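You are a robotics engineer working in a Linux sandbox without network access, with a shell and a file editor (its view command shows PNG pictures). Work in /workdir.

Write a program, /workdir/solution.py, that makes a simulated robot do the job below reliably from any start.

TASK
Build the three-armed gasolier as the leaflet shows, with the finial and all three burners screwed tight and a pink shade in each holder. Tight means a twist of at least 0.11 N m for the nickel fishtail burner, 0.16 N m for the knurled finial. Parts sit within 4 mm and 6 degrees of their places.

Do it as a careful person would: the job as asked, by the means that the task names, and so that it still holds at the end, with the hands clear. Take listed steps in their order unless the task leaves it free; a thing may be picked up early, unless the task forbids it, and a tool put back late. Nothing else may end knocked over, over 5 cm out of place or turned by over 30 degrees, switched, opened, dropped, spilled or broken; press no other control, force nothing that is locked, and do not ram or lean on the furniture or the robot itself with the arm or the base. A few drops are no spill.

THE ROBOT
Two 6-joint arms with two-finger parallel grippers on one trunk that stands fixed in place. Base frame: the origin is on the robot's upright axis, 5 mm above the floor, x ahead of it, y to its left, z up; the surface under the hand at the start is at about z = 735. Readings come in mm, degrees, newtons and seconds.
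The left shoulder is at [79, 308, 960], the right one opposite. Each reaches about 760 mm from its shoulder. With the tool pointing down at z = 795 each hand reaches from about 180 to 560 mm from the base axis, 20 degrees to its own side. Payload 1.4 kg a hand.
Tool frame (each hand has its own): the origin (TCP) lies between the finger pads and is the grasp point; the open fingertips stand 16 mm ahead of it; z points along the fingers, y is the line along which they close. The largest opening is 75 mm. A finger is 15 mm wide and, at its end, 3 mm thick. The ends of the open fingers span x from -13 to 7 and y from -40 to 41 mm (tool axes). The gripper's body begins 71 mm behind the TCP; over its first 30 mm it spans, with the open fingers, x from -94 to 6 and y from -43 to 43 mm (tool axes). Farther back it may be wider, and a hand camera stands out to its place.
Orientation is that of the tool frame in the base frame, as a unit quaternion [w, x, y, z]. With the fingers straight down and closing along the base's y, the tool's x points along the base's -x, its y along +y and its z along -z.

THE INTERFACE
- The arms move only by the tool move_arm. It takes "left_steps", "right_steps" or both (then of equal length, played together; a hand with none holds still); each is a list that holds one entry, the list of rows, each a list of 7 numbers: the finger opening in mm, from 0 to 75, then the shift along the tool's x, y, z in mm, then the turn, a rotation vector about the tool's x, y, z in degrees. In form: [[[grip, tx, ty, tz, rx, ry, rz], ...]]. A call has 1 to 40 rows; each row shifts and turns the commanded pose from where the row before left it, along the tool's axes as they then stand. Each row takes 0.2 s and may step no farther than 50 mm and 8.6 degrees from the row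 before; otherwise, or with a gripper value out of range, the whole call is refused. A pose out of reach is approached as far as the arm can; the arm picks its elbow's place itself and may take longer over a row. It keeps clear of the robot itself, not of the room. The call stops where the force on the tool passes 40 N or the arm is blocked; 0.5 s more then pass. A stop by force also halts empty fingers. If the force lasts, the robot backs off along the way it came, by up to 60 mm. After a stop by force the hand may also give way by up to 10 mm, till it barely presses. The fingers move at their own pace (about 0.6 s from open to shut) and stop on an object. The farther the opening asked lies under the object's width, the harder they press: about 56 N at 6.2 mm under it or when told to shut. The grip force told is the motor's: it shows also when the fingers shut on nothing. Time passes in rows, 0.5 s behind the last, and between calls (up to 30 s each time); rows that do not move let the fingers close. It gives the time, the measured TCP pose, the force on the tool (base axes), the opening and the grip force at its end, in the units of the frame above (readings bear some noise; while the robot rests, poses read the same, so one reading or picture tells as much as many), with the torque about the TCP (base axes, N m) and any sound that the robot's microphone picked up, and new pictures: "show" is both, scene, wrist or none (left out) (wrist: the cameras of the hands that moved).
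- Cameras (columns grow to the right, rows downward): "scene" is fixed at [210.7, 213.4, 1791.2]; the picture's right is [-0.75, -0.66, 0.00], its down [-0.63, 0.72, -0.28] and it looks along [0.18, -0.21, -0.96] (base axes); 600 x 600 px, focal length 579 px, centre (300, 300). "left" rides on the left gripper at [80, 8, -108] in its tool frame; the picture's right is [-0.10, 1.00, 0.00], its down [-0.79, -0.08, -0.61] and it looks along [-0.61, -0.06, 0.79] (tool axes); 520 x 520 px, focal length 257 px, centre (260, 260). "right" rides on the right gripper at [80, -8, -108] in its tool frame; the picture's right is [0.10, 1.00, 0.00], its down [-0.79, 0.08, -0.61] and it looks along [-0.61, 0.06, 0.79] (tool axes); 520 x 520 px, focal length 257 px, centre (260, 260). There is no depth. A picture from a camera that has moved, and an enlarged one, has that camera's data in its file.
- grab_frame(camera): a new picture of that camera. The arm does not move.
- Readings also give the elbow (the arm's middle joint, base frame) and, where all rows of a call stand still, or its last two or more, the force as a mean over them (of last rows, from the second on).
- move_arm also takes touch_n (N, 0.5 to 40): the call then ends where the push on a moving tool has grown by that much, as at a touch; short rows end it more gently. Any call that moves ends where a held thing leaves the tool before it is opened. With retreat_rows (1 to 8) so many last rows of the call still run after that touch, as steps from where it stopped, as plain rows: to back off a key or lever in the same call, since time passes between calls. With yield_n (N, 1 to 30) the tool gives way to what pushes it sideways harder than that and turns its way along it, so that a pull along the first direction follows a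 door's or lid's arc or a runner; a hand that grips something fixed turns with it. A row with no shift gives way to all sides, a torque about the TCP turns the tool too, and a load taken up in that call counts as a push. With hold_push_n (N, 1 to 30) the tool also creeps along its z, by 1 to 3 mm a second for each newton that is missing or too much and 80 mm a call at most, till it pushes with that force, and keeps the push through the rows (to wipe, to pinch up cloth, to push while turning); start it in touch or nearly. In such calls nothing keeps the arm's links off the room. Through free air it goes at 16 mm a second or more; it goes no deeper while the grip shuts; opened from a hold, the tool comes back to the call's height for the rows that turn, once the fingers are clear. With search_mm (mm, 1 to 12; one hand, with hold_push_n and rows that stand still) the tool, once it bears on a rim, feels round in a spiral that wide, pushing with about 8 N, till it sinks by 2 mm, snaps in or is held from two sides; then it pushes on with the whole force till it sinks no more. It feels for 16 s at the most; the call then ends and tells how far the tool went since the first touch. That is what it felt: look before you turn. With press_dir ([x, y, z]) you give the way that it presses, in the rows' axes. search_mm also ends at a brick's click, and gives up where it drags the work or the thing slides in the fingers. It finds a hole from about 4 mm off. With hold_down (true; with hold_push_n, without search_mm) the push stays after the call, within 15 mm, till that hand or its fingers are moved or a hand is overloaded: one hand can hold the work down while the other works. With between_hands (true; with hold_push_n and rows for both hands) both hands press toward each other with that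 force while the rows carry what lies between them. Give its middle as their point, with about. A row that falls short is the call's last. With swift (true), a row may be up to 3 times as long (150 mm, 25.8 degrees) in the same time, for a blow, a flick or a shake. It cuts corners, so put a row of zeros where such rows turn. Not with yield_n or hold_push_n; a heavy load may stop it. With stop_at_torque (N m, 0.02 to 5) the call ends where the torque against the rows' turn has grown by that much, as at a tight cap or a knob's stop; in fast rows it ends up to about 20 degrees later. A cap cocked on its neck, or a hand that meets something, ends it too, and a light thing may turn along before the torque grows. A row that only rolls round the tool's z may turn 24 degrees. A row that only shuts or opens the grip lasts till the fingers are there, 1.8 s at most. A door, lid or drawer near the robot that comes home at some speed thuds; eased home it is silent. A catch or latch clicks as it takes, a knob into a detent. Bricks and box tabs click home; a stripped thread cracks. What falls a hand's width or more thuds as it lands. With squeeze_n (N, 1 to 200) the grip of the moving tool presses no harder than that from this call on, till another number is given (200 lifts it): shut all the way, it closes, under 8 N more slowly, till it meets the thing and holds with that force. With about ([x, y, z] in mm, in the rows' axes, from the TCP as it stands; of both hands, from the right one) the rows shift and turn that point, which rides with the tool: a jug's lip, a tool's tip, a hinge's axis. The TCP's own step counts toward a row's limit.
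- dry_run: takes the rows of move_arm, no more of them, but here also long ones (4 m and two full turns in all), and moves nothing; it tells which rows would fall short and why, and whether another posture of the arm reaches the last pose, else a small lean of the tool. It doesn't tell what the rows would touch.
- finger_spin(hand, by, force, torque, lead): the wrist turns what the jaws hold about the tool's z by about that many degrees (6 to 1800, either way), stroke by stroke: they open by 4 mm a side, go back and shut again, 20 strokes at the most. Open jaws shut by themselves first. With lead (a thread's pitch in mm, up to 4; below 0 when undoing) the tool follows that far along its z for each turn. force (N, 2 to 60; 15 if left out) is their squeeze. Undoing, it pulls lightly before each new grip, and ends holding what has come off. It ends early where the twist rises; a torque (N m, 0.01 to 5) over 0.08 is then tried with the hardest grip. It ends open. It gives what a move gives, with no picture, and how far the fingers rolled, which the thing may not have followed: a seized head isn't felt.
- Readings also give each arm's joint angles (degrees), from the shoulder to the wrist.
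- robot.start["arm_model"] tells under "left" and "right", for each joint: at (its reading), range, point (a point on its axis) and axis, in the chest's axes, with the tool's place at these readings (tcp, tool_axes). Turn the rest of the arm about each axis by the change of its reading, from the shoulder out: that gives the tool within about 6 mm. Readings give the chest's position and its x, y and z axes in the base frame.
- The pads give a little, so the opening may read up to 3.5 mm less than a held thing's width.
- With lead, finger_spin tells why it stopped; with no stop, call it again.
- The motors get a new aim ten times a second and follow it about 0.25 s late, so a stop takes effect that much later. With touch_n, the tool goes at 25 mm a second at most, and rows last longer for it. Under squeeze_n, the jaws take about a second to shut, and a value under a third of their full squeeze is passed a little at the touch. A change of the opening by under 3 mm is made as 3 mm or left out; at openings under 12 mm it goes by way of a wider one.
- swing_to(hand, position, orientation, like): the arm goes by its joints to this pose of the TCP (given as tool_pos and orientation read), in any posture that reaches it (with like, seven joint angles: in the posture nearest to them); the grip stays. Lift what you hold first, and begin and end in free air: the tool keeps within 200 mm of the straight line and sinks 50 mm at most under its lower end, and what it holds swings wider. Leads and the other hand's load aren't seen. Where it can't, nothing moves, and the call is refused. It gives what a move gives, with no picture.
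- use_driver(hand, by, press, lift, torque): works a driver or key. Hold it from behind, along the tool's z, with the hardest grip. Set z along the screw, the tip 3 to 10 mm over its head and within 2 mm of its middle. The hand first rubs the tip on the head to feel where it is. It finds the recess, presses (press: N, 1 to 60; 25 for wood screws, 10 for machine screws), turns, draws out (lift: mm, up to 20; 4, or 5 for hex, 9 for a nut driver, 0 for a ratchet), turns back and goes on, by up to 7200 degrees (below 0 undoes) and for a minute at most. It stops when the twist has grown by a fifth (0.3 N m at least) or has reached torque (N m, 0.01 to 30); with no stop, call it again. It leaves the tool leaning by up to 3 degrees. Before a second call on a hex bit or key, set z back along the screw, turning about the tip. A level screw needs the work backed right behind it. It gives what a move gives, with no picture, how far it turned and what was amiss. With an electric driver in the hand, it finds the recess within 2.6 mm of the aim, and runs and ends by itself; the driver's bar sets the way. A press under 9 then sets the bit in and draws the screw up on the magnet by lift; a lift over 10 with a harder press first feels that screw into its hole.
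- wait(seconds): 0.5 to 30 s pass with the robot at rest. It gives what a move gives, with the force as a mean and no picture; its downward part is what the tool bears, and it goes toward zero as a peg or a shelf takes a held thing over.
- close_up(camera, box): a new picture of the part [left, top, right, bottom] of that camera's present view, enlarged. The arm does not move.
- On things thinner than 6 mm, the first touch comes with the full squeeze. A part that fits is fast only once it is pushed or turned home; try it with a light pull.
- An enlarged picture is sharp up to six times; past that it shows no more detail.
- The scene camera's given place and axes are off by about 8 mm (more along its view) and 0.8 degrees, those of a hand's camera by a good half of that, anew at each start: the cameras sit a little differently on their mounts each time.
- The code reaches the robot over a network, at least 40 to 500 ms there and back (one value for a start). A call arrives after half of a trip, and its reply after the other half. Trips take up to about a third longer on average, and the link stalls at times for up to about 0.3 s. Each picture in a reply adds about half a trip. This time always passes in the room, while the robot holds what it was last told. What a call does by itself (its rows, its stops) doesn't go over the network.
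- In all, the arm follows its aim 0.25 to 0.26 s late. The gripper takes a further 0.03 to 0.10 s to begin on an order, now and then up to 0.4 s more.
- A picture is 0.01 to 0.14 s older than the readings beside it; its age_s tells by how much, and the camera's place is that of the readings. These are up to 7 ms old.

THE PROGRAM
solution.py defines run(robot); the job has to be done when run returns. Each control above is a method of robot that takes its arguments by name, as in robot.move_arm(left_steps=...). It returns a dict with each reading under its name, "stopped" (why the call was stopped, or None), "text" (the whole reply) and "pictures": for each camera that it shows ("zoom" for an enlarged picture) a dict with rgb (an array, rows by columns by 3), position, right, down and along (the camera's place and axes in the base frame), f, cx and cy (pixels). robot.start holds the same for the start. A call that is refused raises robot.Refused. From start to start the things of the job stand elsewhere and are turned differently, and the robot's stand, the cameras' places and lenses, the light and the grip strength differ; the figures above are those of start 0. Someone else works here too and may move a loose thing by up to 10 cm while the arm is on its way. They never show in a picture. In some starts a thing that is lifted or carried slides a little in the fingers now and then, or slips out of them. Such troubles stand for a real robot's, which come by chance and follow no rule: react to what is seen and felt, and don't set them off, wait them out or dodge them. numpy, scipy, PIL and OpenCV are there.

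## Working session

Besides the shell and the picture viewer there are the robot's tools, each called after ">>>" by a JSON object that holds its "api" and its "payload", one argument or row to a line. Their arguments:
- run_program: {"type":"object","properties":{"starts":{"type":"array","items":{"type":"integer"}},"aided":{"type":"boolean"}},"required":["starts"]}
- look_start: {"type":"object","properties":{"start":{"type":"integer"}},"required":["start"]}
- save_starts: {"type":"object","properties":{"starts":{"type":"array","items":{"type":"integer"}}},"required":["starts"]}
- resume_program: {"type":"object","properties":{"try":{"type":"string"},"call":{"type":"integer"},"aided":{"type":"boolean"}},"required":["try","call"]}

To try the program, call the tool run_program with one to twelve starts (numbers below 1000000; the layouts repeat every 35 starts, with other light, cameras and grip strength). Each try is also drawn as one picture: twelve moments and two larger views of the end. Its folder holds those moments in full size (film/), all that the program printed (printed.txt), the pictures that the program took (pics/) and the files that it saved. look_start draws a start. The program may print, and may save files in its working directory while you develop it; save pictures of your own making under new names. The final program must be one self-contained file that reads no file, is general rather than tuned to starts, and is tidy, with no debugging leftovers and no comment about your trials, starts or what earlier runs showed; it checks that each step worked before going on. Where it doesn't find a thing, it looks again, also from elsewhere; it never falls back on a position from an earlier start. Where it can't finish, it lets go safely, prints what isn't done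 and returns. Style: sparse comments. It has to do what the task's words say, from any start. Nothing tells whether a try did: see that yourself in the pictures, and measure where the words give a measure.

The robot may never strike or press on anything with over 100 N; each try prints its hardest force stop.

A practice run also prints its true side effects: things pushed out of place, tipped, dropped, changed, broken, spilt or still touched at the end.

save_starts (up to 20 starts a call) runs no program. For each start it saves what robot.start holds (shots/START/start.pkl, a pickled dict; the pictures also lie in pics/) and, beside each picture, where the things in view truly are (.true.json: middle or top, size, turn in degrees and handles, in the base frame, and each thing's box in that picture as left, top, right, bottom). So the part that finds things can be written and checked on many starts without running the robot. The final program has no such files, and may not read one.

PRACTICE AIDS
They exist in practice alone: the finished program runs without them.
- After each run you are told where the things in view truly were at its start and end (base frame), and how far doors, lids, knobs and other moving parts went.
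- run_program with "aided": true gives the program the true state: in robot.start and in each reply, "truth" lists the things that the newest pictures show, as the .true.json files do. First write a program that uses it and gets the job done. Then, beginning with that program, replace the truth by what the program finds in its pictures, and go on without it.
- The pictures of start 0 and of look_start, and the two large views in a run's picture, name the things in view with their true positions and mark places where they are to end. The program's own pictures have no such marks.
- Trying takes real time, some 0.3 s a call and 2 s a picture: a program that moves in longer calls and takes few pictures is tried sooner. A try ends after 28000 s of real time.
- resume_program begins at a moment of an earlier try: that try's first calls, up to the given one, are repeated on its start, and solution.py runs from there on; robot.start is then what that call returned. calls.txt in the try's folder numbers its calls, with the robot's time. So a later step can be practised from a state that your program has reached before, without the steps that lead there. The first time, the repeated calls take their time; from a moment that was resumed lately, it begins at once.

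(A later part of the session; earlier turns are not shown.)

```bash
cd /workdir && cat src/plan.py
```

```text
# ---- Planning: by which hands, grasps and stops on the table a part gets to its seat.

Grasp = namedtuple('Grasp', 'T centre width cost angle')
Choice = namedtuple('Choice', 'cost T width')
Step = namedtuple('Step', 'hand grasp goal last cost')
SCREWED = ('finial', 'burner')
HOVER = 40.0
TIPPING = {'finial': (45, 28, 27), 'burner': (52, 36, 12), 'shade': (60, 45, 8), 'holder': (60, 45, 72), 'cover': (60, 45, 72)}


class Seat(Node):
    """Where a part belongs; depth is how far it slides on."""

    def __init__(self, kind, parent, local, depth):
        super().__init__(local, parent)
        self.kind, self.depth, self.part, self.done, self.tries = kind, depth, None, False, 0
        self.clear = SHAPES['burner'].high[2] if kind == 'shade' else depth


def grasp_family(centre, width, reaches, angles, yaw=0, lean=0):
    """Reaches say how far the fingertips pass the gripped point, each with its cost."""
    return [Grasp(pose(tool_rotation(yaw, angle, lean), centre) @ pose(None, (0, 0, reach - 15.5)),
                  np.array(centre, float), width, cost, angle) for reach, cost in reaches for angle in angles]


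@lru_cache(None)
def grasps(kind):
    steep, any_way = range(-50, 61, 10), range(-120, 121, 10)
    if kind == 'arm':
        families = [((0, 0, 33), 14.5, [(6, 0)], steep, yaw) for yaw in (0, 180)]
        families += [((20, 0, 31.5), 8.7, [(6 - abs(lean) / 20, 3 + abs(lean) / 60)], steep[::1 + bool(lean)], yaw, lean)
                     for yaw in (0, 180) for lean in range(-75, 76, 15)]
        families += [((STUD_OUT, 0, 40), 22, [(5, 5)], steep[1::2] if yaw % 180 != 90 else any_way, yaw)
                     for yaw in range(0, 360, 30)]
        return [grasp for family in families for grasp in grasp_family(*family)]
    height, width, reaches, angles = {
        'stand': (112, 5.5, [(12, 0)], steep), 'cover': (6.5, 58, [(4.3, 0), (2.3, 1.5)], [*steep, 45, -125, 130]),
        'holder': (12, 51, [(7, 0), (3, 1.5)], [*steep, -125, 130]), 'shade': (38, 57.2, [(9, 0), (3, 1.5)], any_way),
        'finial': (9, 24.1, [(5.5, 0), (2.5, 2)], any_way), 'burner': (21, 19.7, [(5, 0), (2, 2)], any_way)}[kind]
    by_its_ends = [grasp for yaw in (90, 270) for lean in (90, -90) if kind == 'burner'
                   for grasp in grasp_family((0, 0, 18.5), 37, [(4, 3)], [0], yaw, lean)]
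    return grasp_family((0, 0, height), width, reaches, angles) + by_its_ends


def miss(part, T):
    """How far a part is from a pose: across, above, and in degrees."""
    step = step_to(np.zeros(3), inv(part.nearest(T)) @ part.T)
    return np.array([np.hypot(*step[:2]), step[2], np.linalg.norm(step[3:])])


def levelled(T):
    """The same pose of a round part, with its y axis level."""
    y = unit(np.cross(UP, T[:3, 2]) + [0, 1e-7, 0])
    return pose(np.column_stack([np.cross(y, T[:3, 2]), y, T[:3, 2]]), T[:3, 3])


def spins(step):
    return np.array([pose(rot([0, 0, a])) for a in range(0, 360, step)])


def tipped(kind, grasp):
    """A part that is held at a flat angle is let go on the edge of its foot, and rights itself."""
    camera_side, wedge_side, most = TIPPING.get(kind, (0, 0, 0))
    angle = np.clip(grasp.angle - np.clip(grasp.angle, -wedge_side, camera_side), -most, most)
    return resting(kind, rot([0, angle, 0]), np.zeros(3)), abs(angle) / 10


def resting(kind, R, spot):
    shape = SHAPES[kind]
    return pose(R, spot - R @ shape.middle * (1, 1, 0) - (shape.corners @ R[2]).min() * UP)


def rate_poses(world, hand, T, widths, lift, **more):
    """The cost of working at each tool pose and rising from it, and the best of some openings there."""
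    margin = np.minimum(hand.solve(T)[1], hand.solve(raised(T, lift))[1] + 1)
    costs, best = np.full(len(T), np.inf), np.zeros(len(T))
    live = (margin > 2) & (T[:, 2, 2] < -0.2)
    for extra, width in enumerate(widths):
        centres, radii = hand.gripper(width)
        i = np.flatnonzero(live)
        i = i[(T[i, 2, :3] @ centres.T + T[i, 2, 3:] - radii).min(1, initial=np.inf) > world.level]
        gap = np.full(len(i), np.inf)
        for height in (0, 0.4 * lift, lift):
            if len(i):
                gap = np.minimum(gap, clearance(world, hand, raised(T[i], height), width, alone=True, **more))
                i, gap = i[gap > 0.5], gap[gap > 0.5]
        cost = 0.5 * extra + 3 / (margin[i] - 1) + 5 / gap + 2 * (1 + T[i, 2, 2])
        best[i[cost < costs[i]]], costs[i] = width, np.minimum(cost, costs[i])
        live[i[gap > 4]] = False
    return costs, best


def choices(world, hand, kind, at, among=None, lift=HOVER, setting=False, step=15, **more):
    """For each grasp, the best tool pose at which to take or leave a part that has this pose."""
    among = among or grasps(kind)
    at, turns = (levelled(at), spins(step)) if kind in ROUND else (at, spins(360))
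    lean = [tipped(kind, g) if setting and at[2, 2] > 0.99 else (np.eye(4), 0) for g in among]
    T = at @ turns @ np.array([L @ g.T for g, (L, _) in zip(among, lean)])[:, None]
    costs, widths = np.zeros((2, *T.shape[:2]))
    for width in {g.width for g in among}:
        same = np.array([g.width == width for g in among])
        rated = rate_poses(world, hand, T[same].reshape(-1, 4, 4), (min(width + 20, 75), width + 8), lift, **more)
        costs[same], widths[same] = np.reshape(rated, (2, same.sum(), -1))
    return [Choice(c.min() + extra, t[c.argmin()], w[c.argmin()]) for c, t, w, (_, extra) in zip(costs, T, widths, lean)]


def swing(world, hand, seat, held):
    """The tool pose from which the longest clear clockwise stroke round a screw begins, and its degrees."""
    T = seat.T @ spins(10)[::-1] @ held
    clear = rate_poses(world, hand, T, [36], seat.depth + 15, ignore=[seat.part])[0] < 4
    runs = [np.argmin(np.roll(clear, -i)) for i in range(len(T))]
    return T[np.argmax(runs)], 10.0 * (max(runs) - 1)


def screw_grasp(world, seat):
    """The hand and grasp that give a long stroke round a screwed part, with the tool as straight as may be."""
    above, best = max(miss(seat.part, seat.T)[1], 0), (-np.inf, None, None, None)
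    for hand in world.hands.values():
        for grasp in grasps(seat.kind):
            if abs(grasp.angle) <= 40 and not grasp.cost:
                T, degrees = swing(world, hand, seat, raised(grasp.T, above))
                if degrees > 35:
                    best = max(best, (degrees - 3 * abs(grasp.angle), hand, grasp, T), key=lambda option: option[0])
    if best[1] is None:
        raise Trouble('no room to turn the %s' % seat.kind)
    return best[1:]


def free_spots(world, part, keep_off):
    """Level places with room round them, away from some points: first for both hands, then for each."""
    x = np.stack(np.meshgrid(np.arange(TABLE_EDGE + 55, 200, 12), np.arange(-500, 400, 12), 0), -1).reshape(-1, 3)
    x, size = apply(world.room, x), min(part.shape.radius, 35 + 15 * (part.kind == 'arm'))
    x[:, 2] = world.ground(x, size + 5)
    taken = [apply(t.T, t.shape.skin(20)) for t in world.all('leaflet', 'nipple', *COUNT) if t is not part]
    taken = np.vstack(taken + [keep_off, apply(world.one('rack').T, RACK_SOCKETS.skin(20))])
    room = cKDTree(taken[:, :2]).query(x[:, :2])[0] - size
    fit = (x[:, 2] == world.ground(x, -size - 5)) & (room > 20) & (PLATE.distance(x + 90 * UP) > 88)
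    x, crowding = x[fit], 1500 / room[fit]
    reach = np.array([np.linalg.norm((x - h.parent.place)[:, :2], axis=1) for h in world.hands.values()])
    spots, near = [], np.linalg.norm(x - part.place, axis=1) / 6
    for cost in (reach.max(0), abs(reach[0] - 310) + near, abs(reach[1] - 310) + near,
                 np.maximum(reach[0] - 140, reach[1]), np.maximum(reach[0], reach[1] - 140), reach.max(0)):
        if len(x):
            spots.append(x[np.argmin(cost + crowding)])
            crowding = crowding + 200 * (np.linalg.norm(x - spots[-1], axis=1) < 45)
    return spots


def next_step(world, part, seat, keep_off, shunned, aside=False):
    """The first move of the cheapest way to the seat. Aside asks for a way that begins with a stop on the table."""
    kind, hands, among = part.kind, list(world.hands.values()), grasps(part.kind)

    def costs(at, **more):
        return np.array([[c.cost for c in choices(world, hand, kind, at, **more)] for hand in hands])

    def stop(R, spot):
        at = resting(kind, R, spot)
        more = dict(ignore=[part], extra=[Thing(kind, at)], step=30 if R[2, 2] > 0.9 else 180)
        taking = costs(at, **more)
        leaving = costs(at, setting=True, **more) if R[2, 2] > 0.9 and kind in TIPPING else taking
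        return at, taking, leaving + (R[2, 2] < 0.9) + 3 * (kind == 'arm' or kind in SCREWED and R[2, 2] > 0.9)

    own = 3 + np.array([[g.cost + 1.5 * shunned.count((hand, id(g))) for g in among] for hand in hands])
    never = np.full(own.shape, np.inf)
    seated = costs(seat.T, lift=seat.clear + 15, ignore=[part, seat.part], extra=[Thing(kind, seat.T)])
    nodes, spots = [(part.T, costs(part.T), never), (seat.T, never, seated)], None
    lying = min(rest_turns(kind), key=lambda R: np.linalg.norm(R[2] - (part.T if kind == 'arm' else levelled(part.T))[2, :3]))
    if kind in ('finial', 'shade') and lying[2, 2] < 0.9:
        lying = rest_turns(kind)[1]
    for enough in (9.5, 15, np.inf):
        links = np.array([[taking + own + leaving for _, _, leaving in nodes] for _, taking, _ in nodes])
        links[0, 1] += np.inf if aside else 0
        to_go = np.where(np.arange(len(nodes)) == 1, 0, np.inf)
        for _ in range(3):
            to_go = np.minimum(to_go, (links.min((2, 3)) + to_go).min(1))
        total = links[0] + to_go[:, None, None]
        if total.min() < enough:
            node, hand, grasp = np.unravel_index(total.argmin(), total.shape)
            return Step(hands[hand], among[grasp], nodes[node][0], node == 1, total.min())
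        if spots is None:
            spots = free_spots(world, part, keep_off)
            yaws = range(0, 360, 90) if kind == 'arm' else [0]
            nodes += [stop(rot([0, 0, a]) @ rest_turns(kind)[0], spot) for spot in spots for a in yaws]
        elif lying[2, 2] < 0.9 and enough < np.inf:
            nodes += [stop(rot([0, 0, a]) @ lying, spot) for spot in spots[:3] for a in range(0, 360, 45)]
    return None


def stand_site(world, seats):
    """A pose for the stand at which the hands can work straight down on every screw, and few parts are in the way."""
    stand, room = world.one('stand'), world.room
    sites = np.array([stand.T] + [pose(rot([0, 0, a]) @ stand.T[:3, :3], apply(room, (x, y, 0)))
                                  for x in range(-100, 90, 15) for y in range(-75, 76, 15) for a in range(-60, 61, 15)])
    screws = apply(sites, [apply(inv(stand.T), s.place) for s in seats if s.kind in SCREWED])
    reach = np.min([np.linalg.norm((screws - h.parent.place)[..., :2], axis=2) for h in world.hands.values()], 0)
    ahead, moved = apply(inv(room), screws)[..., 0], np.linalg.norm(sites[:, :3, 3] - stand.T[:3, 3], axis=1)
    over = np.stack([reach - 445, 235 - reach, TABLE_EDGE + 70 - ahead, ahead - 150, 250 - screws[..., 0]])
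    costs = (np.maximum(over, 0) ** 2).sum((0, 2)) / 150 + moved / 150 + 2 * (moved > 0)
    costs += 1 - sites[:, :3, 0] @ stand.T[:3, 0]
    foot = np.vstack([stand.shape.corners[::5], apply(world.one('nipple').local, SHAPES['nipple'].corners)])
    costs[1:] += 1000 * (world.ground(apply(sites[1:], foot), 8).max(1) > world.level)
    for part in world.loose():
        apart = np.linalg.norm((sites[:, :3, 3] - part.place)[:, :2], axis=1) - part.shape.radius
        costs += 6 * (apart < 85) if part.kind == 'arm' else np.clip((150 - apart) / 60, 0, 1)
    return sites[costs.argmin()]


def seats_of(stand):
    """All seats, in the leaflet's order."""
    arms = [Seat('arm', stand, S, SOCKET_TOP - SOCKET_FLOOR) for S in SOCKETS]
    hub, cup = SOCKET_FLOOR + BLOCK_TOP, STUD_FLOOR + HOLDER_FLOOR
    on_rod = [Seat(kind, stand, pose(None, z * UP), ROD_TOP - z) for kind, z in (('cover', hub), ('finial', hub + COVER_TOP))]
    return arms + on_rod + [
        Seat(kind, arm, pose(None, (STUD_OUT, 0, z)), depth)
        for kind, z, depth in (('holder', STUD_FLOOR, STUD_TOP - STUD_FLOOR), ('burner', cup, STUD_TOP - cup), ('shade', cup, 12))
        for arm in arms]
```

```bash
cd /workdir && cat src/skills.py src/task.py
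```

```text
# ---- Handling the parts.

SQUEEZE = {'stand': 200, 'arm': 200, 'cover': 200, 'finial': 200, 'holder': 40, 'burner': 200, 'shade': 30}
STAND_WEIGHT, PRESS = 11.0, 5.5
PECKS = [(0, 0), (0, 0), (1.2, 0), (-0.6, 1), (-0.6, -1), (0, 0), (-1.8, 0), (0.9, 1.6), (0.9, -1.6)]
LEAD, TIGHT = {'finial': 1.0, 'burner': 1.25}, {'finial': 0.16, 'burner': 0.11}


def present_grasp(part):
    T = inv(part.local)
    if part.kind in ROUND:
        T = pose(rot([0, 0, np.degrees(np.arctan2(T[0, 1], T[1, 1]))])) @ T
    return part.grasp._replace(T=T)


def screwed(seat, T, degrees):
    return seat.T @ pose(rot([0, 0, -degrees]), -degrees / 360 * LEAD[seat.kind] * UP) @ inv(seat.T) @ T


class Fitter(Rig):
    def tool_for(self, part, T):
        return part.nearest(T) @ inv(part.local)

    def check_on(self, hand, thing, *more):
        """Looks whether a thing is still where it was, and at what lies round it."""
        before, was = self.world.looks, thing.T
        self.look(hand.name, thing.place, 330)
        self.inspect([thing, *more])
        if thing.parent and thing.missed <= before:
            return miss(thing, was)[0] < 15
        if thing.seen <= before or thing not in self.world.things:
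            thing.missed, thing.belief = self.world.looks, thing.belief - 0.8
            raise Trouble('the %s is not where it was' % thing.kind)
        across, above, turned = miss(thing, was)
        return np.hypot(across, above) < 15 and turned < 12

    def reach_for(self, hand, part, T, width):
        """Brings the open fingers to either side of a part."""
        world, local = self.world, inv(part.T) @ T
        self.make_way(hand)
        self.travel(hand, raised(T, HOVER), width)
        if not self.check_on(hand, part):
            raise Trouble('the %s has moved' % part.kind)
        if clearance(world, hand, np.array([raised(part.T @ local, z) for z in (0, 15)]), width, alone=True).min() < -1.5:
            raise Trouble('no room to grip the %s' % part.kind)
        self.glide(hand, raised(part.T @ local, 0.7 * HOVER), rows=6)
        for shake in (0.6, 0.65, 0.65):
            self.glide(hand, part.T @ local, shake, speed=4, rows=7)
            self.inspect([part], [hand.name])
            off = np.linalg.norm((part.T @ local - hand.T)[:3, 3])
            if off > 12 or part not in world.things:
                raise Trouble('the %s has moved' % part.kind)
            if off < 1.3:
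                break

    def take(self, hand, part, grasp, choice):
        world = self.world
        self.reach_for(hand, part, choice.T, choice.width)
        self.set_grip(hand, 0, squeeze_n=SQUEEZE[part.kind])
        if not -4.5 < hand.width - grasp.width < 3:
            self.set_grip(hand, choice.width)
            world.loosen(part, (3, 3, 3, 8, 8, 8))
            raise Trouble('the %s was not gripped' % part.kind)
        world.attach(part, hand)
        centre = apply(part.local, grasp.centre)
        part.local, part.grasp = pose(None, (0, -centre[1], 0)) @ part.local, grasp
        world.loosen(part, (0.7, 0.5, 0.7, 1.5, 1.5, 1.5), hand.T @ pose(None, centre))

    def rise(self, hand, by=HOVER):
        self.glide(hand, raised(hand.T, by), 0.5, speed=4, rows=1, weight=0.0)

    def pick(self, hand, part, grasp):
        self.take(hand, part, grasp, choices(self.world, hand, part.kind, part.T, [grasp])[0])
        self.rise(hand)
        self.feel(hand, part)
        self.inspect([part])

    def feel(self, hand, part):
        """Makes sure that a part is still held, and allows for its sliding."""
        if hand.width < 0.25 * part.grasp.width:
            raise Trouble('the %s has slipped out' % part.kind)
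        self.world.loosen(part, (0.25, 0.05, 0.25, 0.2, 0.5, 0.2), hand.T @ pose(None, (0, 0, 9)))

    def room_for(self, hand, part, goal, lift=HOVER, seat=None):
        """The tool's pose and opening for leaving a held part at a pose."""
        return choices(self.world, hand, part.kind, goal, [present_grasp(part)], lift - 10, not seat, ignore=[part])[0]

    def carry(self, hand, part, goal, lift=HOVER, seat=None):
        choice = self.room_for(hand, part, goal, lift, seat)
        if np.isinf(choice.cost):
            raise Trouble('no room to leave the %s' % part.kind)
        self.travel(hand, raised(choice.T, lift))
        self.feel(hand, part)
        return choice

    def let_go(self, hand, part, width, parent=None):
        self.world.attach(part, parent)
        self.world.loosen(part, (1, 1, 1.5, 2, 2, 2))
        self.set_grip(hand, width)

    def set_down(self, hand, part, goal):
        world = self.world
        choice = self.carry(hand, part, goal)
        self.look(hand.name, goal[:3, 3], 330)
        self.inspect([part])
        corners = apply(choice.T @ part.local, part.shape.corners)
        T = raised(choice.T, world.ground(goal[None, :3, 3])[0] - corners[:, 2].min())
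        if clearance(world, hand, raised(T, 3)[None], hand.width, part, alone=True)[0] < 0:
            raise Trouble('no room to leave the %s' % part.kind)
        self.glide(hand, raised(T, 10), rows=6)
        self.glide(hand, raised(T, -1.5), 0.5, False, 2, 5)
        self.set_grip(hand, hand.width + 6)
        self.let_go(hand, part, choice.width)
        self.rise(hand)
        world.put(part, None, part.nearest(goal), (4, 4, 2, 4, 4, 4))
        part.searches = 0
        self.check_on(hand, part)

    def insert(self, hand, part, seat):
        """Lines a held part up over its seat and lowers it on. Gives the opening with which to leave it."""
        world, base = self.world, seat.parent
        over = lambda height, x=0, y=0: seat.T @ pose(None, (x, y, seat.depth + height))
        for _ in range(3):
            choice = self.carry(hand, part, seat.T, seat.clear + 25, seat)
            if self.check_on(hand, base, part):
                break
        if seat.clear > seat.depth:
            self.glide(hand, self.tool_for(part, raised(seat.T, seat.clear + 8)), rows=6)
        for aside in PECKS:
            for _ in range(3):
                self.glide(hand, self.tool_for(part, over(6)), rows=6, weight=0.0)
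                self.feel(hand, part)
                self.inspect([part, base], around=over(0)[:3, 3])
                across, _, turned = miss(part, over(6))
                log('miss', miss(part, over(0)), np.sqrt(np.diag(world.covariance(part, base))))
                if across < 3 and turned < 2:
                    break
                if np.isinf(self.room_for(hand, part, seat.T, 25, seat).cost):
                    raise Trouble('the %s has slid in the fingers' % part.kind)
            self.settle(hand, self.tool_for(part, over(3, *aside)))
            self.glide(hand, self.tool_for(part, over(-2, *aside)), 0.55, False, 1.2, 1)
            self.glide(hand, self.tool_for(part, over(-2, *aside)), 0.75, False, 10, 12, -PRESS)
            world.jolt(0.3)
            log('peck', miss(part, over(0)), self.reply[hand.name + '_wrist_force'])
            if miss(part, over(0))[1] < -2.5:
                break
        else:
            raise Trouble('the %s does not go on' % part.kind)
        depth = 7 if part.kind in SCREWED else seat.depth + 2.5
        self.glide(hand, self.tool_for(part, over(-depth)), 0.6, False, 2.5, 8, 0.0)
        log('home', miss(part, seat.T), self.reply[hand.name + '_wrist_force'])
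        return choice.width

    def roll(self, hand, seat, start, degrees, shake=0.55, weight=0.0):
        """Turns the tool clockwise round a screw, following its thread."""
        T = np.array([screwed(seat, start, a) for a in np.linspace(0, degrees, int(abs(degrees) / (8 - 2 * shake)) + 2)])
        size = np.r_[np.full(len(T) - 1, shake), 0] * (-1.0) ** np.arange(len(T))
        self.play(hand, hand.solve(T)[0] + np.outer(size, SHAKE), weight)

    def regrip(self, hand, seat, grasp, squeeze):
        """Opens, rolls back and grips the screwed part again. Gives the tool's pose and the stroke's length."""
        world, part, before = self.world, seat.part, self.world.looks
        if hand.grip == 0:
            self.set_grip(hand, grasp.width + 12)
        world.loosen(part, (0.1, 0.1, 0.4, 0.3, 0.3, 0))
        world.jolt(0.5)
        for camera in (hand.name, world.other(hand).name, 'scene'):
            if part.seen <= before:
                self.inspect([part, seat.parent], [camera], part.place)
        across, above, turned = miss(part, seat.T)
        log('stroke', miss(part, seat.T), part.seen > before, truth_of(part.kind, part.place))
        if across > 3 or turned > 10 or above > seat.depth + 1:
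            raise Trouble('the %s is not on its thread' % part.kind)
        T, degrees = swing(world, hand, seat, raised(grasp.T, max(above, 0)))
        if degrees < 30:
            raise Trouble('no room to turn the %s' % part.kind)
        back = (rotvec(T[:3, :3] @ hand.T[:3, :3].T)[2] + 60) % 360 - 60
        self.roll(hand, seat, screwed(seat, raised(T, 1), back), -back, 0.3)
        self.glide(hand, T, 0.7, rows=6)
        self.set_grip(hand, 0, squeeze_n=squeeze)
        if abs(hand.width - grasp.width) > 3.5:
            raise Trouble('the %s was not gripped' % part.kind)
        return T, degrees

    def run_down(self, hand, seat, grasp):
        """Turns a part down its thread with a grip that slips before it can turn the stand."""
        part, heights = seat.part, []
        for stroke in range(70):
            T, degrees = self.regrip(hand, seat, grasp, 20)
            heights.append(miss(part, seat.T)[1])
            descent = degrees / 360 * LEAD[seat.kind]
            strokes_to_the_turn = int(540 / degrees) + 1
            if heights[-1] < 0.2 or stroke > strokes_to_the_turn and heights[-1 - strokes_to_the_turn] < heights[-1] + 0.5:
                break
            try:
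                self.roll(hand, seat, T, degrees, weight=-2.5 * (stroke == 0))
            except Slip:
                break
            finally:
                log('rolled', degrees, self.reply[hand.name + '_wrist_force'], self.reply[hand.name + '_wrist_torque'])
            if hand.weight:
                self.glide(hand, screwed(seat, T, degrees), 0.55, False, rows=4, weight=0.0)
            part.local = part.local @ pose(None, -min(descent, heights[-1]) * UP)
        if heights[-1] > 2.5:
            raise Trouble('the %s does not run down its thread' % part.kind)

    def screw_tight(self, hand, seat, grasp):
        """Turns on by degrees, with the full grip, till the wrist feels well over the twist that is asked."""
        world, tight, twists = self.world, TIGHT[seat.kind], [0, 0]
        stand = world.one('stand')
        was = stand.T
        while len(twists) < 70:
            (T, degrees), angle = self.regrip(hand, seat, grasp, 200), 0
            with suppress(Slip):
                while angle < degrees:
                    angle = min(angle + (11 if twists[-1] > 0.4 * tight else 18), degrees)
                    self.glide(hand, screwed(seat, T, angle), 0.6, False, 12, 6)
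                    twists.append(seat.T[:3, 2] @ self.reply[hand.name + '_wrist_torque'])
                    felt = np.convolve(twists, np.ones(3) / 3, 'valid')
                    if felt[-1] > 0.6 * tight:
                        world.jolt(1)
                        self.inspect([stand], [hand.name])
                    log('twist', twists[-1].round(2), miss(stand, was), truth_of(seat.kind, seat.place))
                    if felt[-1] > tight + 0.065 or (felt > tight + 0.02).sum() > 5 or (felt.max() > tight + 0.02
                                                                                       and miss(stand, was)[2] > 4):
                        return self.set_grip(hand, hand.width + 14)
            twists.append(twists[-1])
        raise Trouble('the %s does not get tight' % seat.kind)

    def move_stand(self, site):
        world, stand = self.world, self.world.one('stand')
        T = np.array([stand.T @ turn @ g.T for g in grasps('stand') for turn in spins(15)])
        shift = step_to(np.zeros(3), inv(stand.T) @ site)
        stops = [stand.T @ about(np.zeros(3), share * shift) @ inv(stand.T) for share in (0.5, 1)]
        costs = np.array([rate_poses(world, hand, T, [30], HOVER)[0]
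                          + sum(rate_poses(world, hand, stop @ T, [30], HOVER, ignore=[stand])[0] for stop in stops)
                          for hand in self.hands])
        if np.isinf(costs.min()):
            raise Trouble('no room to grip the stand')
        hand = self.hands[costs.min(1).argmin()]
        self.take(hand, stand, grasps('stand')[0], Choice(0, T[costs.min(0).argmin()], 30))
        self.glide(hand, self.tool_for(stand, raised(stand.T, 5)), 0.6, False, 1, 8, STAND_WEIGHT)
        self.glide(hand, self.tool_for(stand, raised(site, 5)), 0.75, False, 5, 10)
        log('stand', miss(stand, site), self.reply[hand.name + '_wrist_force'], truth_of('stand', stand.place))
        self.glide(hand, self.tool_for(stand, raised(site, -1)), 0.6, False, 1, 8, 0.0)
        self.let_go(hand, stand, 30)
        self.rise(hand)
        self.check_on(hand, stand)


# ---- The job.

class Job(Fitter):
    def __init__(self, robot):
        super().__init__(robot)
        self.seats, self.shunned, self.site, self.ready = [], [], None, False

    def ghosts(self, seats):
        """The parts of these seats, as they will stand."""
        shift = self.site @ inv(self.world.one('stand').T)
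        return [Thing(seat.kind, shift @ seat.T) for seat in seats] + [Thing('stand', self.site)]

    def reserved(self):
        """Points that mark the room for the gasolier, and the stand's way to it."""
        ring, site = spins(15)[:, :3, 0], self.site[:3, 3]
        way = np.linspace(self.world.one('stand').T[:3, 3], site, 12)
        points = [apply(t.T, t.shape.skin(20)) for t in self.ghosts(self.seats)] + [site + r * ring for r in (40, 112)]
        return np.vstack(points + [point + 78 * ring for point in way])

    def seat_for(self, part):
        return next((s for s in self.seats if s.kind == part.kind and not s.part), None)

    def plan(self, part, seat=None):
        """The next move of a part toward a seat; without one, to a free spot."""
        seat, aside = seat or self.seat_for(part), not seat
        return seat and next_step(self.world, part, seat, self.reserved(), self.shunned, aside)

    def in_the_way(self, part):
        """Whether a part lies on the stand's way, or could not be taken once the gasolier has grown."""
        world, stand = self.world, self.world.one('stand')
        apart = cdist(apply(part.T, part.shape.skin(10))[:, :2], np.linspace(stand.place, self.site[:3, 3], 20)[:, :2])
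        if apart.min() < 88 and miss(stand, self.site)[[0, 2]].max() > 10:
            return True
        if part.kind == 'arm' or apart[:, -1].min() > 190 or not self.seat_for(part):
            return False
        later = copy(world)
        last = max(i for i, seat in enumerate(self.seats) if seat.kind == part.kind)
        later.things = [t for t in world.things if t.kind not in ('stand', 'nipple')] + self.ghosts(self.seats[:last])
        seat = Seat(part.kind, None, self.ghosts(self.seats)[last].T, self.seats[last].depth)
        return apart[:, -1].min() < 122 or not next_step(later, part, seat, self.reserved(), [])

    def prepare(self):
        """Stands the stand within easy reach, with room round it."""
        world, stand = self.world, self.world.one('stand')
        if self.site is None:
            self.site = stand.T if any(seat.part for seat in self.seats) else stand_site(world, self.seats)
        for part in sorted(world.loose(), key=lambda part: -part.place[2]):
            step = self.in_the_way(part) and self.plan(part)
            if step:
                return self.move(part, step)
        if miss(stand, self.site)[[0, 2]].max() > 14:
            self.move_stand(stand.nearest(self.site))
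        self.site, self.ready = stand.T, True

    def move(self, part, step, seat=None):
        hand = step.hand
        self.shunned.append((hand, id(step.grasp)))
        self.pick(hand, part, step.grasp)
        if not step.last:
            return self.set_down(hand, part, step.goal)
        width = self.insert(hand, part, seat)
        self.let_go(hand, part, width, seat.parent)
        self.mount(seat, part)
        self.rise(hand)
        seat.done = self.verify(seat) and seat.kind not in SCREWED

    def mount(self, seat, part):
        """Notes which part is on a seat, or that none is. Further seats ride on it."""
        for other in self.seats:
            if other.parent is (seat.part or seat):
                other.parent = part or seat
        seat.part, seat.done = part, False

    def tighten(self, seat):
        hand, grasp, T = screw_grasp(self.world, seat)
        self.reach_for(hand, seat.part, T, grasp.width + 12)
        try:
            self.run_down(hand, seat, grasp)
            self.screw_tight(hand, seat, grasp)
        finally:
            self.world.jolt(2)
        self.rise(hand)
        seat.done = self.verify(seat)

    def verify(self, seat):
        """Looks whether a seat's part sits as it should. One that does not counts as loose again."""
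        part, before = seat.part, self.world.looks
        self.inspect([part, seat.parent], around=part.place)
        for hand in sorted(self.hands, key=lambda h: np.linalg.norm(h.place - part.place)):
            if part.seen <= before or (abs(miss(part, seat.T)) > (2, 8 if seat.kind in SCREWED else 2, 4)).any():
                with suppress(Trouble):
                    self.face(hand, part.place, 220)
                    self.inspect([part, seat.parent], around=part.place)
        across, above, turned = miss(part, seat.T)
        log('SEATED', part.kind, miss(part, seat.T), part.seen > before, truth_of(part.kind, part.place))
        there = part.seen > min(before, part.missed) and across < 3
        if there and abs(above) < 3 and turned < 5.5:
            return True
        if not (there and turned < 10 and part.kind in SCREWED) and not any(s.part for s in self.seats if s.parent is part):
            self.mount(seat, None)
            self.lose(part)
        return False

    def lose(self, part):
        """Lets a part count as loose, and doubtful till it is seen again."""
        self.world.attach(part, None)
        self.world.loosen(part, (2, 2, 2, 5, 5, 5))
        part.belief, part.searches, part.best_scale = 0.9, 0, 0.0

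    def work_on(self, seat):
        """Does the next thing that brings a seat nearer to being done."""
        world = self.world
        stand = world.one('stand')
        known = seat.part or any(part.belief >= 1.3 for part in world.loose(seat.kind))
        if not known or stand.missed > stand.seen or seat.tries % 6 == 0:
            self.take_stock()
        if self.ready and miss(stand, self.site)[0] > 20:
            self.site, self.ready = None, False
        if not self.ready:
            seat.tries -= 0.75
            return self.prepare()
        if seat.part:
            if seat.kind not in SCREWED or seat.part.seen < world.looks - 3 or miss(seat.part, seat.T)[0] > 2:
                seat.done = self.verify(seat) and seat.kind not in SCREWED
            return seat.part and seat.kind in SCREWED and self.tighten(seat)
        parts = sorted(world.loose(seat.kind), key=lambda part: np.linalg.norm(part.place - seat.place) - 200 * part.belief)
        for part in parts:
            step = self.plan(part, seat)
            if step:
                return self.move(part, step, seat)
        for other in sorted(world.loose(), key=lambda t: np.linalg.norm(t.place - parts[0].place)) if parts else ():
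            step = np.linalg.norm(other.place - parts[0].place) < 130 and self.plan(other)
            if step:
                return self.move(other, step)
        raise Trouble('no %s can be %s' % (seat.kind, 'reached' if parts else 'found'))

    def put_aside(self, hand, part):
        up = part.T[2, :3] if part.kind == 'arm' else levelled(part.T)[2, :3]
        for R in sorted(rest_turns(part.kind), key=lambda R: np.linalg.norm(R[2] - up) - 0.9 * R[2, 2]):
            for spot in free_spots(self.world, part, self.reserved()):
                goals = [resting(part.kind, turn[:3, :3] @ R, spot) for turn in spins(45)]
                costs = [self.room_for(hand, part, goal).cost for goal in goals]
                if np.isfinite(min(costs)):
                    return self.set_down(hand, part, goals[np.argmin(costs)])
        raise Trouble('no place to put the %s down' % part.kind)

    def free_hand(self, hand):
        """Leaves what a hand still holds on the table, and takes the hand clear."""
        world, part = self.world, self.world.held(hand)
        if part:
            self.set_grip(hand, 0)
            if part.kind != 'stand' and hand.width > 2:
                self.rise(hand, 30)
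                self.inspect([part])
                return self.put_aside(hand, part)
            self.lose(part)
            world.hints.append((part.kind, np.r_[part.place[:2], world.level + 15]))
        if hand.grip == 0:
            self.set_grip(hand, hand.width + 12)
        if clearance(world, hand, hand.T[None], hand.width)[0] < 12:
            self.rise(hand)
        if part:
            self.look(hand.name)

    def recover(self):
        for hand in self.hands:
            for _ in range(4):
                with suppress(Trouble):
                    self.free_hand(hand)
                    break

    def review(self):
        for hand in self.hands:
            self.park(hand)
        for seat in self.seats:
            if seat.kind in ('finial', 'shade'):
                seat.done = self.verify(seat)

    def build(self):
        self.wake()
        for hand in self.hands:
            self.aim_afresh(hand)
        self.take_stock()
        if not self.world.one('stand'):
            raise Trouble('the stand is not to be seen')
        self.seats = seats_of(self.world.one('stand'))
        while not all(seat.done for seat in self.seats):
            seat = next(seat for seat in self.seats if not seat.done)
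            seat.tries += 1
            if seat.tries > 14:
                raise Trouble('the %s could not be fitted' % seat.kind)
            save(self, 's%d.pkl' % _D['n'])
            try:
                self.work_on(seat)
                self.shunned *= not seat.done
                if all(seat.done for seat in self.seats):
                    self.review()
            except Trouble as trouble:
                print('Trying again: %s.' % trouble)
                self.recover()


def run(robot):
    job = Job(robot)
    try:
        job.build()
        print('The gasolier is built.')
    except Trouble as trouble:
        print('Giving up: %s. Not done: %s.' % (trouble, ', '.join(s.kind for s in job.seats if not s.done) or 'everything'))
        for hand in job.hands if job.seats else ():
            with suppress(Trouble):
                job.free_hand(hand)
                job.park(hand)
```

```bash
cd /workdir && cat src/dev.py src/full.py plantest.py dbg.py; cat l.sh m.sh t.sh v.sh
```

```text
# ---- development only
import time, pickle, os, sys, traceback, functools
np.set_printoptions(precision=1, suppress=True, linewidth=220)
cv2.setNumThreads(0)
_D = dict(n=0, f=None, rig=None, depth=0, truth=[], views=[], clock=0.0, rec=[])


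def log(*a):
    if _D['f'] is None: _D['f'] = open('log.txt', 'w')
    print('%4d %5.0f %s' % (_D['n'], _D['clock'], '  ' * _D['depth']), *a, file=_D['f'], flush=True)


def brief(x):
    if isinstance(x, Hand): return x.name
    if isinstance(x, Node): return '%s%s' % (getattr(x, 'kind', ''), x.place.round())
    if isinstance(x, np.ndarray) and x.shape == (4, 4): return '%s/%.0f' % (x[:3, 3], np.degrees(np.arccos(min(1, abs(x[2, 2])))))
    if isinstance(x, Grasp): return 'g(%d,%.0f,%.1f)' % (x.angle, x.width, x.cost)
    if isinstance(x, (list, tuple)): return '(' + ' '.join(map(brief, x)) + ')'
    if isinstance(x, float): return '%.2f' % x
    return str(x)


def traced(f):
    @functools.wraps(f)
    def g(*a, **k):
        log(f.__name__, *map(brief, a[1:3] if f.__name__ in ('next_step',) else () if f.__name__ == 'stand_site' else a[1:]), *['%s=%s' % (n, brief(v)) for n, v in k.items()]); _D['depth'] += 1
        try:
            r = f(*a, **k)
            if r is not None: log('->', brief(r))
            return r
        except Trouble as e:
            log('TROUBLE', e); raise
        finally: _D['depth'] -= 1
    return g


class Spy:
    def __init__(self, robot): self.r, self.start, self.Refused = robot, robot.start, robot.Refused
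    def __getattr__(self, name):
        def f(**k):
            _D['n'] += 1; r = getattr(self.r, name)(**k); _D['clock'] = r.get('clock', _D['clock']); _D['truth'] = r.get('truth', _D['truth'])
            if name == 'finger_spin': log(k, ' | '.join(l for l in r['text'].split('\n') if not l.startswith(('right', 'left', 'chest'))), r[k['hand'] + '_width'])
            elif r['stopped']: log('STOPPED', r['stopped'])
            for l in r['text'].split('\n') if name in ('move_arm', 'swing_to') else ():
                if l and not l.startswith(('right', 'left', 'chest', 'clock')) and not r['stopped']:
                    key = ''.join(c for c in l if not c.isdigit()); _D[key] = _D.get(key, 0) + 1
                    if _D[key] < 12: log('TEXT', l)
            return r
        return f


def overlay(view):
    im = (255 * (view.picture.rgb / 255) ** .7).astype('u1'); W = view.world; eye = view.camera.place
    for t in W.things:
        X = apply(inv(view.camera.T), t.place)
        if t.kind in FIXTURES or not view.picture.shows(X) and t.kind != 'stand': continue
        e = view.edges(t, [], 250)
        for u in view.picture.pixels(apply(inv(view.camera.T) @ t.T, e[:, :3])):
            cv2.circle(im, tuple(np.round(u * 16).astype(int)), 12, (0, 255, 0) if t.seen == W.looks else (255, 0, 0) if t.missed == W.looks else (0, 255, 255), -1, cv2.LINE_AA, 4)
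    return im


_study = View.study
def _study2(self, *a, **k):
    W = self.world; name = next(n for n, c in W.cameras.items() if c is self.camera); before = {t: t.place for t in W.things}; t0 = time.process_time()
    os.makedirs('v', exist_ok=True); pickle.dump((W, name, a, k, cv2.imencode('.jpg', self.picture.rgb, [cv2.IMWRITE_JPEG_QUALITY, 97, cv2.IMWRITE_JPEG_SAMPLING_FACTOR, 0x111111])[1], self.picture.f, self.picture.centre, _D['truth']), open('v/%04d.pkl' % _D['n'], 'wb'))
    _study(self, *a, **k); t0 = time.process_time() - t0
    cv2.imwrite('v/%04d.jpg' % _D['n'], overlay(self)[..., ::-1])
    mark = lambda t: t.kind[:3] + ('-' if t.missed == W.looks else '+new' if t not in before else '(%.0f)' % np.linalg.norm(t.place - before[t]) if np.linalg.norm(t.place - before[t]) > 1.5 else '')
    log('.', name, 'x%.1f' % (self.picture.f / (579 if name == 'scene' else 257)), '%.1fs' % t0, *[mark(t) for t in W.things if W.looks in (t.seen, t.missed)], *['gone:' + t.kind for t in before if t not in W.things])
View.study = _study2


class _Tr(dict):
    def __repr__(s): return '<%.0f %.0f %.0f y%.0f t%.0f>' % (*s['centre'], s['yaw'], s['tilt'])


def truth_of(kind, near):
    c = [t for t in _D['truth'] if t['name'].endswith(kind) and np.linalg.norm(t['centre'] - near) < 60]
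    return _Tr(min(c, key=lambda t: np.linalg.norm(t['centre'] - near))) if c else None


def report(W):
    for t in W.things:
        if t.kind in COUNT:
            u = truth_of(t.kind, t.place)
            log('   ', t.kind, t.place, 'tilt %.0f b %.1f s %.1f' % (np.degrees(np.arccos(min(1, t.T[2, 2]))), t.belief, t.best_scale), u and (t.place - u['centre'], u['tilt']))


def save(rig, name):
    r, rig.robot = rig.robot, None
    L = rig.__dict__.pop('lenses', None); rig.lenses = {k: Picture(np.zeros((p.size, 1, 3), 'u1'), p.f, p.centre) for k, p in L.items()}
    pickle.dump((rig, _D['n']), open(name, 'wb')); rig.robot = r


def setup(robot, cls):
    sys.modules.setdefault(__name__, type(sys)('m')).__dict__.update({k: v for k, v in globals().items() if isinstance(v, type)})
    for c in cls.__mro__[:-1]:
        for n, f in list(vars(c).items()):
            if callable(f) and n not in ('__init__', 'reading', 'call', 'play', 'look', 'inspect', 'scan', 'offset', 'tool_for', 'others', 'ghosts', 'reserved', 'seat_for', 'plan', 'in_the_way', 'room_for', 'mount', 'work_on', 'build'): setattr(c, n, traced(f))
    for n in ('next_step', 'stand_site'): globals()[n] = traced(globals()[n])
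    return Spy(robot)


Shape.__reduce__ = lambda self: (_ShapeOf, (next(k for k, v in SHAPES.items() if v is self),))
class _ShapeOf:
    def __new__(cls, k): return SHAPES[k]


def resume(robot, name):
    robot = setup(robot, Job)
    class U(pickle.Unpickler):
        def find_class(s, m, n): return globals()[n] if m.startswith('<') else super().find_class(m, n)
    g, _D['n'] = U(open('/workdir/runs/' + name, 'rb')).load(); g.robot = robot
    return g


_run = run
def run(robot):
    try: _run(setup(robot, Job))
    except Exception: log(traceback.format_exc()); print('EXC', traceback.format_exc()[-400:])
    log('cpu', time.process_time())
"""offline planner test with teleporting arms: plantest.py LAYOUT.. (env MOVE=seed shuffles parts by up to 10 cm, V=1 verbose)"""
from dbg import *
import dbg,lay
dbg.log=lambda *a:None; dbg.truth_of=lambda *a:None; dbg.save=lambda *a:None; dbg._D={'n':0}
FITS={int(f.split('start')[1].split('/')[0])%35:f for f in glob.glob('/workdir/runs/0[01]*/fit.pkl')}
def objs_of(s):
    if s in FITS: return [o for o in pickle.load(open(FITS[s],'rb'))['objs'] if o[0]!='nipple']
    out=[]; rng=np.random.default_rng(s)
    for t in lay.layout(s):
        k=lay.kind_of(t); R=rot([0,0,t['yaw']]); c=np.array([0,0,SHAPES[k].high[2]/2])
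        if k=='stand': R=rot([0,0,t['yaw']+90]); c[0]=10
        elif k in FIXTURES: R=rot([0,0,t['yaw']+90]); c[0]=96.5*(k=='leaflet')
        elif k=='arm': c[0]=44.25; R=R@rot([0,t['tilt'],0] if t['tilt']<20 else [t['tilt'],0,0])
        else: R=rot([0,0,rng.uniform(0,360)])@rot([0,t['tilt'],0])
        out.append((k,pose(R,t['centre']-R@c)))
    return out
class Fake(Job):
    def __init__(s,objs):
        W=s.world=World(); o=dict(objs); W.table.local=pose(None,(0,0,o['board'][2,3])); s.hands=list(W.hands.values()); s.out=''; s.n=0
        for h in s.hands: h.q=np.array([-20,6,100,73,90,-20.]); h.parent.local=np.eye(4); h.correct(np.zeros(12)); h.grip=75; h.parked=False; W.cameras[h.name]=Node(camera_mount(h.name),h)
        for k,T in objs:
            t=W.add(Thing(k,T),np.zeros(6)); t.belief=2; t.seen=10**9
            if k=='stand': W.things.append(Thing('nipple',np.eye(4),t))
        s.__dict__.update(seats=[],shunned=[],site=None,ready=False)
    def wake(s): pass
    def aim_afresh(s,h): pass
    def take_stock(s): s.world.looks+=1
    def look(s,*a,**k): s.world.looks+=1
    inspect=look
    def check_on(s,*a): s.world.looks+=1; return True
    def play(s,h,joints,weight=None,**k):
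        q=joints[-1]; h.q=q-h.error(q); h.q=q-h.error(h.q); h.correct(np.zeros(12)); h.parked=False
        if h.grip: h.width=h.grip
    def glide(s,h,T,*a,**k):
        q,m=h.solve(T)
        if m<-3: raise Trouble('out of reach')
        s.play(h,[q])
    def set_grip(s,h,w,**k): h.grip=w; h.width=min(w,75) or s.gw
    def take(s,h,p,g,c): s.gw=g.width; super().take(h,p,g,c)
    def insert(s,h,p,seat):
        c=s.carry(h,p,seat.T,seat.clear+25,seat); s.glide(h,s.tool_for(p,seat.T)); return c.width
    def verify(s,seat): return True
    def move(s,p,step,seat=None):
        s.n+=1; s.out+=' '+p.kind[0]+('*' if not seat else '')+('~' if p.T[2,2]<.7 else '')+step.hand.name[0].upper()+'%d'%step.grasp.angle+('' if step.last else '>')+('(%.0f)'%step.cost if step.cost>(9 if step.last else 15) else '')
        super().move(p,step,seat)
    def run_down(s,h,seat,g): s.out+='@%d/%d'%(g.angle,swing(s.world,h,seat,g.T)[1])
    def screw_tight(s,*a): pass
    def move_stand(s,site):
        st=s.world.one('stand'); s.out+=' STAND%.0f'%miss(st,site)[0]; s.reply={'left_wrist_force':0,'right_wrist_force':0}; super().move_stand(site); st.local=site
def shuffle(W,rng):
    for t in W.loose():
        if rng.random()<.3:
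            for _ in range(20):
                a=rng.uniform(0,360); T=pose(None,rot([0,0,a])@[rng.uniform(40,100),0,0])@t.T; X=apply(T,t.shape.skin(5)); g=W.ground(X)
                if g.min()==g.max()==W.ground(t.place[None])[0] and W.at_work(X).all() and all(u.shape.distance(apply(inv(u.T),X+3*UP)).min()>(2 if u.kind in BOARDS else 8) for u in W.things if u is not t): t.local=T; break
if __name__=='__main__':
  import io,contextlib,collections
  for s in map(int,sys.argv[1:]):
    g=Fake(objs_of(s)); t0=time.process_time(); f=io.StringIO()
    if os.environ.get('MOVE'): shuffle(g.world,np.random.default_rng(s+100*int(os.environ['MOVE'])))
    with contextlib.redirect_stdout(f):
        try: g.build(); res='ok'
        except Trouble as e: k=next(x.kind for x in g.seats if not x.done); res='FAIL %s'%[p.place[:2].round().tolist() for p in g.world.loose(k)]
    print(s,res,'n%d t%.0f'%(g.n,time.process_time()-t0),g.out if os.environ.get('V') else '',*['%dx%s'%(v,k[13:]) for k,v in collections.Counter(f.getvalue().split('\n')[:-1]).items()],flush=True)
import os,sys,pickle,time,json,glob; os.environ['OPENBLAS_NUM_THREADS']='1'
sys.path.insert(0,'/workdir')
import build; build.load(globals()); np.set_printoptions(precision=2,suppress=True,linewidth=200); cv2.setNumThreads(0)
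from mont import mont
def _ShapeOf(k): return SHAPES[k]
class U(pickle.Unpickler):
    def find_class(s,m,n): return globals()[n] if m.startswith('<') else super().find_class(m,n)
def unp(f): return U(open(f,'rb')).load()
def getview(run,n):
    d=unp(f'/workdir/runs/{run}/v/{n:04d}.pkl'); W,name=d[:2]
    if len(d)>4: P=Picture(cv2.imdecode(d[4],1),d[5],d[6])
    else:
        f=glob.glob(f'/workdir/runs/{run}/pics/{n:03d}_*.png')[0]; j=json.load(open(f[:-3]+'json')); P=Picture(cv2.imread(f)[...,::-1].copy(),j['f'],(j['cx']-.5,j['cy']-.5))
    v=View(W,W.cameras[name],P); v.args=d[2:4]; v.truth=d[7] if len(d)>7 else None; return v
def draw(view):
    im=(255*(view.picture.rgb/255)**.7).astype('u1'); W=view.world
    for t in W.things:
        e=view.edges(t,[o for o in W.things if o is not t],500)
        for u in view.picture.pixels(apply(inv(view.camera.T)@t.T,e[:,:3])): cv2.circle(im,tuple(np.round(u*16).astype(int)),10,(0,255,0) if t.seen==W.looks else (255,0,0) if t.missed==W.looks else (0,255,255),-1,cv2.LINE_AA,4)
    return im
COL=np.array([(0,0,0),(150,80,0),(255,255,0),(0,255,0),(255,128,0),(0,255,255),(0,0,255),(255,0,255),(60,60,120),(200,200,200)],'f4')
def masks(view,depth):
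    L=view.picture.at(NET_SCALE*depth); return cv2.resize((L.cells[:10].transpose(1,2,0)@COL).astype('u1'),view.picture.rgb.shape[:2])
def spy(cls,*names):
    for n in names:
        def g(*a,_f=getattr(cls,n),_n=n,**k):
            r=_f(*a,**k); b=lambda x:getattr(x,'kind',None) or ('e%.2f s%.2f %s %.0f'%(x.edges,x.share,x.T[:3,3].round(1),np.degrees(np.arccos(min(1,x.T[2,2])))) if isinstance(x,Fit) else tuple(map(b,x)) if isinstance(x,tuple) else x)
            print('  ',_n,b(a[1]),'->',b(r)); return r
        setattr(cls,n,g)
def crop(v,t,poses=(),size=500,k=1.25):
    P=v.picture; X=apply(inv(v.camera.T),t.place); c=P.pixels(X); r=k*t.shape.radius*P.f/X[2]; s=size/2/r
    im=cv2.warpAffine((255*(P.rgb/255)**.7).astype('u1'),np.array([[s,0,size/2-s*c[0]],[0,s,size/2-s*c[1]]]),(size,size),flags=cv2.INTER_CUBIC)
    for T,col in zip(poses,[(0,255,0),(255,0,0),(0,128,255)]):
        tt=copy(t); tt.local,tt.parent=T,None
        e=v.edges(tt,[o for o in v.world.things if o is not t],700)
        for u in (P.pixels(apply(inv(v.camera.T)@T,e[:,:3]))-c)*s+size/2: cv2.circle(im,tuple(np.round(u*16).astype(int)),14,col,-1,cv2.LINE_AA,4)
    return im
def show(ims,cols):
    ims=list(ims)+[0*ims[0]]*(-len(ims)%cols); cv2.imwrite('/workdir/tmp/m.png',np.vstack([np.hstack(ims[i:i+cols]) for i in range(0,len(ims),cols)])[...,::-1])
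def state(run,n=10**6):
    ns=sorted(int(os.path.basename(f)[1:-4]) for f in glob.glob(f'/workdir/runs/{run}/s[0-9]*.pkl')); n=max(k for k in ns if k<=n)
    return unp(f'/workdir/runs/{run}/s{n}.pkl')[0]
def topview(W,extra=(),k=.7):
    im=np.full((int(900*k),int(1400*k),3),255,'u1'); px=lambda X:np.round(np.c_[800-X[:,1],850-X[:,0]]*k).astype('i4')
    for sh,T,col in [(s,W.room,(200,200,200)) for s in FURNITURE]+[(t.shape,t.T,(190,200,230) if t.kind in BOARDS else tuple(map(int,.8*COL[CLASSES.index(t.kind.replace('nipple','stand'))]))) for t in W.things]+[(RACK_SOCKETS,W.one('rack').T,(120,80,0))]:
        for so in sh.solids: cv2.fillConvexPoly(im,cv2.convexHull(px(apply(T,Shape([so]).corners))),col)
    cv2.polylines(im,[cv2.convexHull(px(PLATE.corners))],True,(0,0,0))
    for h,T in [(h,h.T) for h in W.hands.values()]+list(extra):
        c,r=h.gripper(h.width); b,rb=h.balls(h.solve(T)[0])
        for u,q in zip(px(np.vstack([apply(T,c),b])),np.r_[r,rb]): cv2.circle(im,tuple(u),int(q*k),(90,90,90))
    return im
# l.sh RUN [width]: condensed log
grep -vE "^ *[0-9]+ +[0-9]+ +(\. |glide|set_grip|feel|travel|park|check_on|-> True|reach_for|take |carry|-> \([0-9[]|next_step|pick |let_go|set_down|insert |-> [0-9]|rise|settle|roll|regrip|verify|start_thread|tighten|screw|-> \((left|right)|free_hand|recover|off )" runs/$1/log.txt | sed -E 's/np.float64\(([-0-9]*\.[0-9]?)[0-9e-]*\)/\1/g; s/ +/ /g; s/\. / /g; s/\.\]/]/g' | uniq | cut -c1-${2:-150}
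# m.sh RUN : moves and troubles only
grep -E " (move|move_stand|TROUBLE|take_stock|put_aside|tighten|SAG|STOPPED) ?" runs/$1/log.txt | sed -E 's/ +/ /g; s/\. / /g; s/\.\]/]/g; s/\.[0-9]+//g; s/\) [a-z]+\[.*$/)/; s/\[ /[/g' | awk '{$2="";print}' | uniq | cut -c1-${2:-100}
# t.sh RUN from to : raw log between calls
awk -v a=$2 -v b=$3 '$1>=a && $1<=b' runs/$1/log.txt | grep -vE " (glide|feel|off|set_grip|next_step|free_hand|recover|park|make_way|reserved|-> \[\[) ?" | sed -E 's/np.float64\(([-0-9]*\.[0-9]?)[0-9e-]*\)/\1/g; s/ +/ /g; s/\. / /g; s/\.\]/]/g' | awk '{$2="";print}' | uniq | cut -c1-${4:-130}
# v.sh RUN cols size n...
r=$1; c=$2; s=$3; shift 3; python mont.py $c $s $(for n in "$@"; do printf "runs/$r/v/%04d.jpg " $n; done)
```

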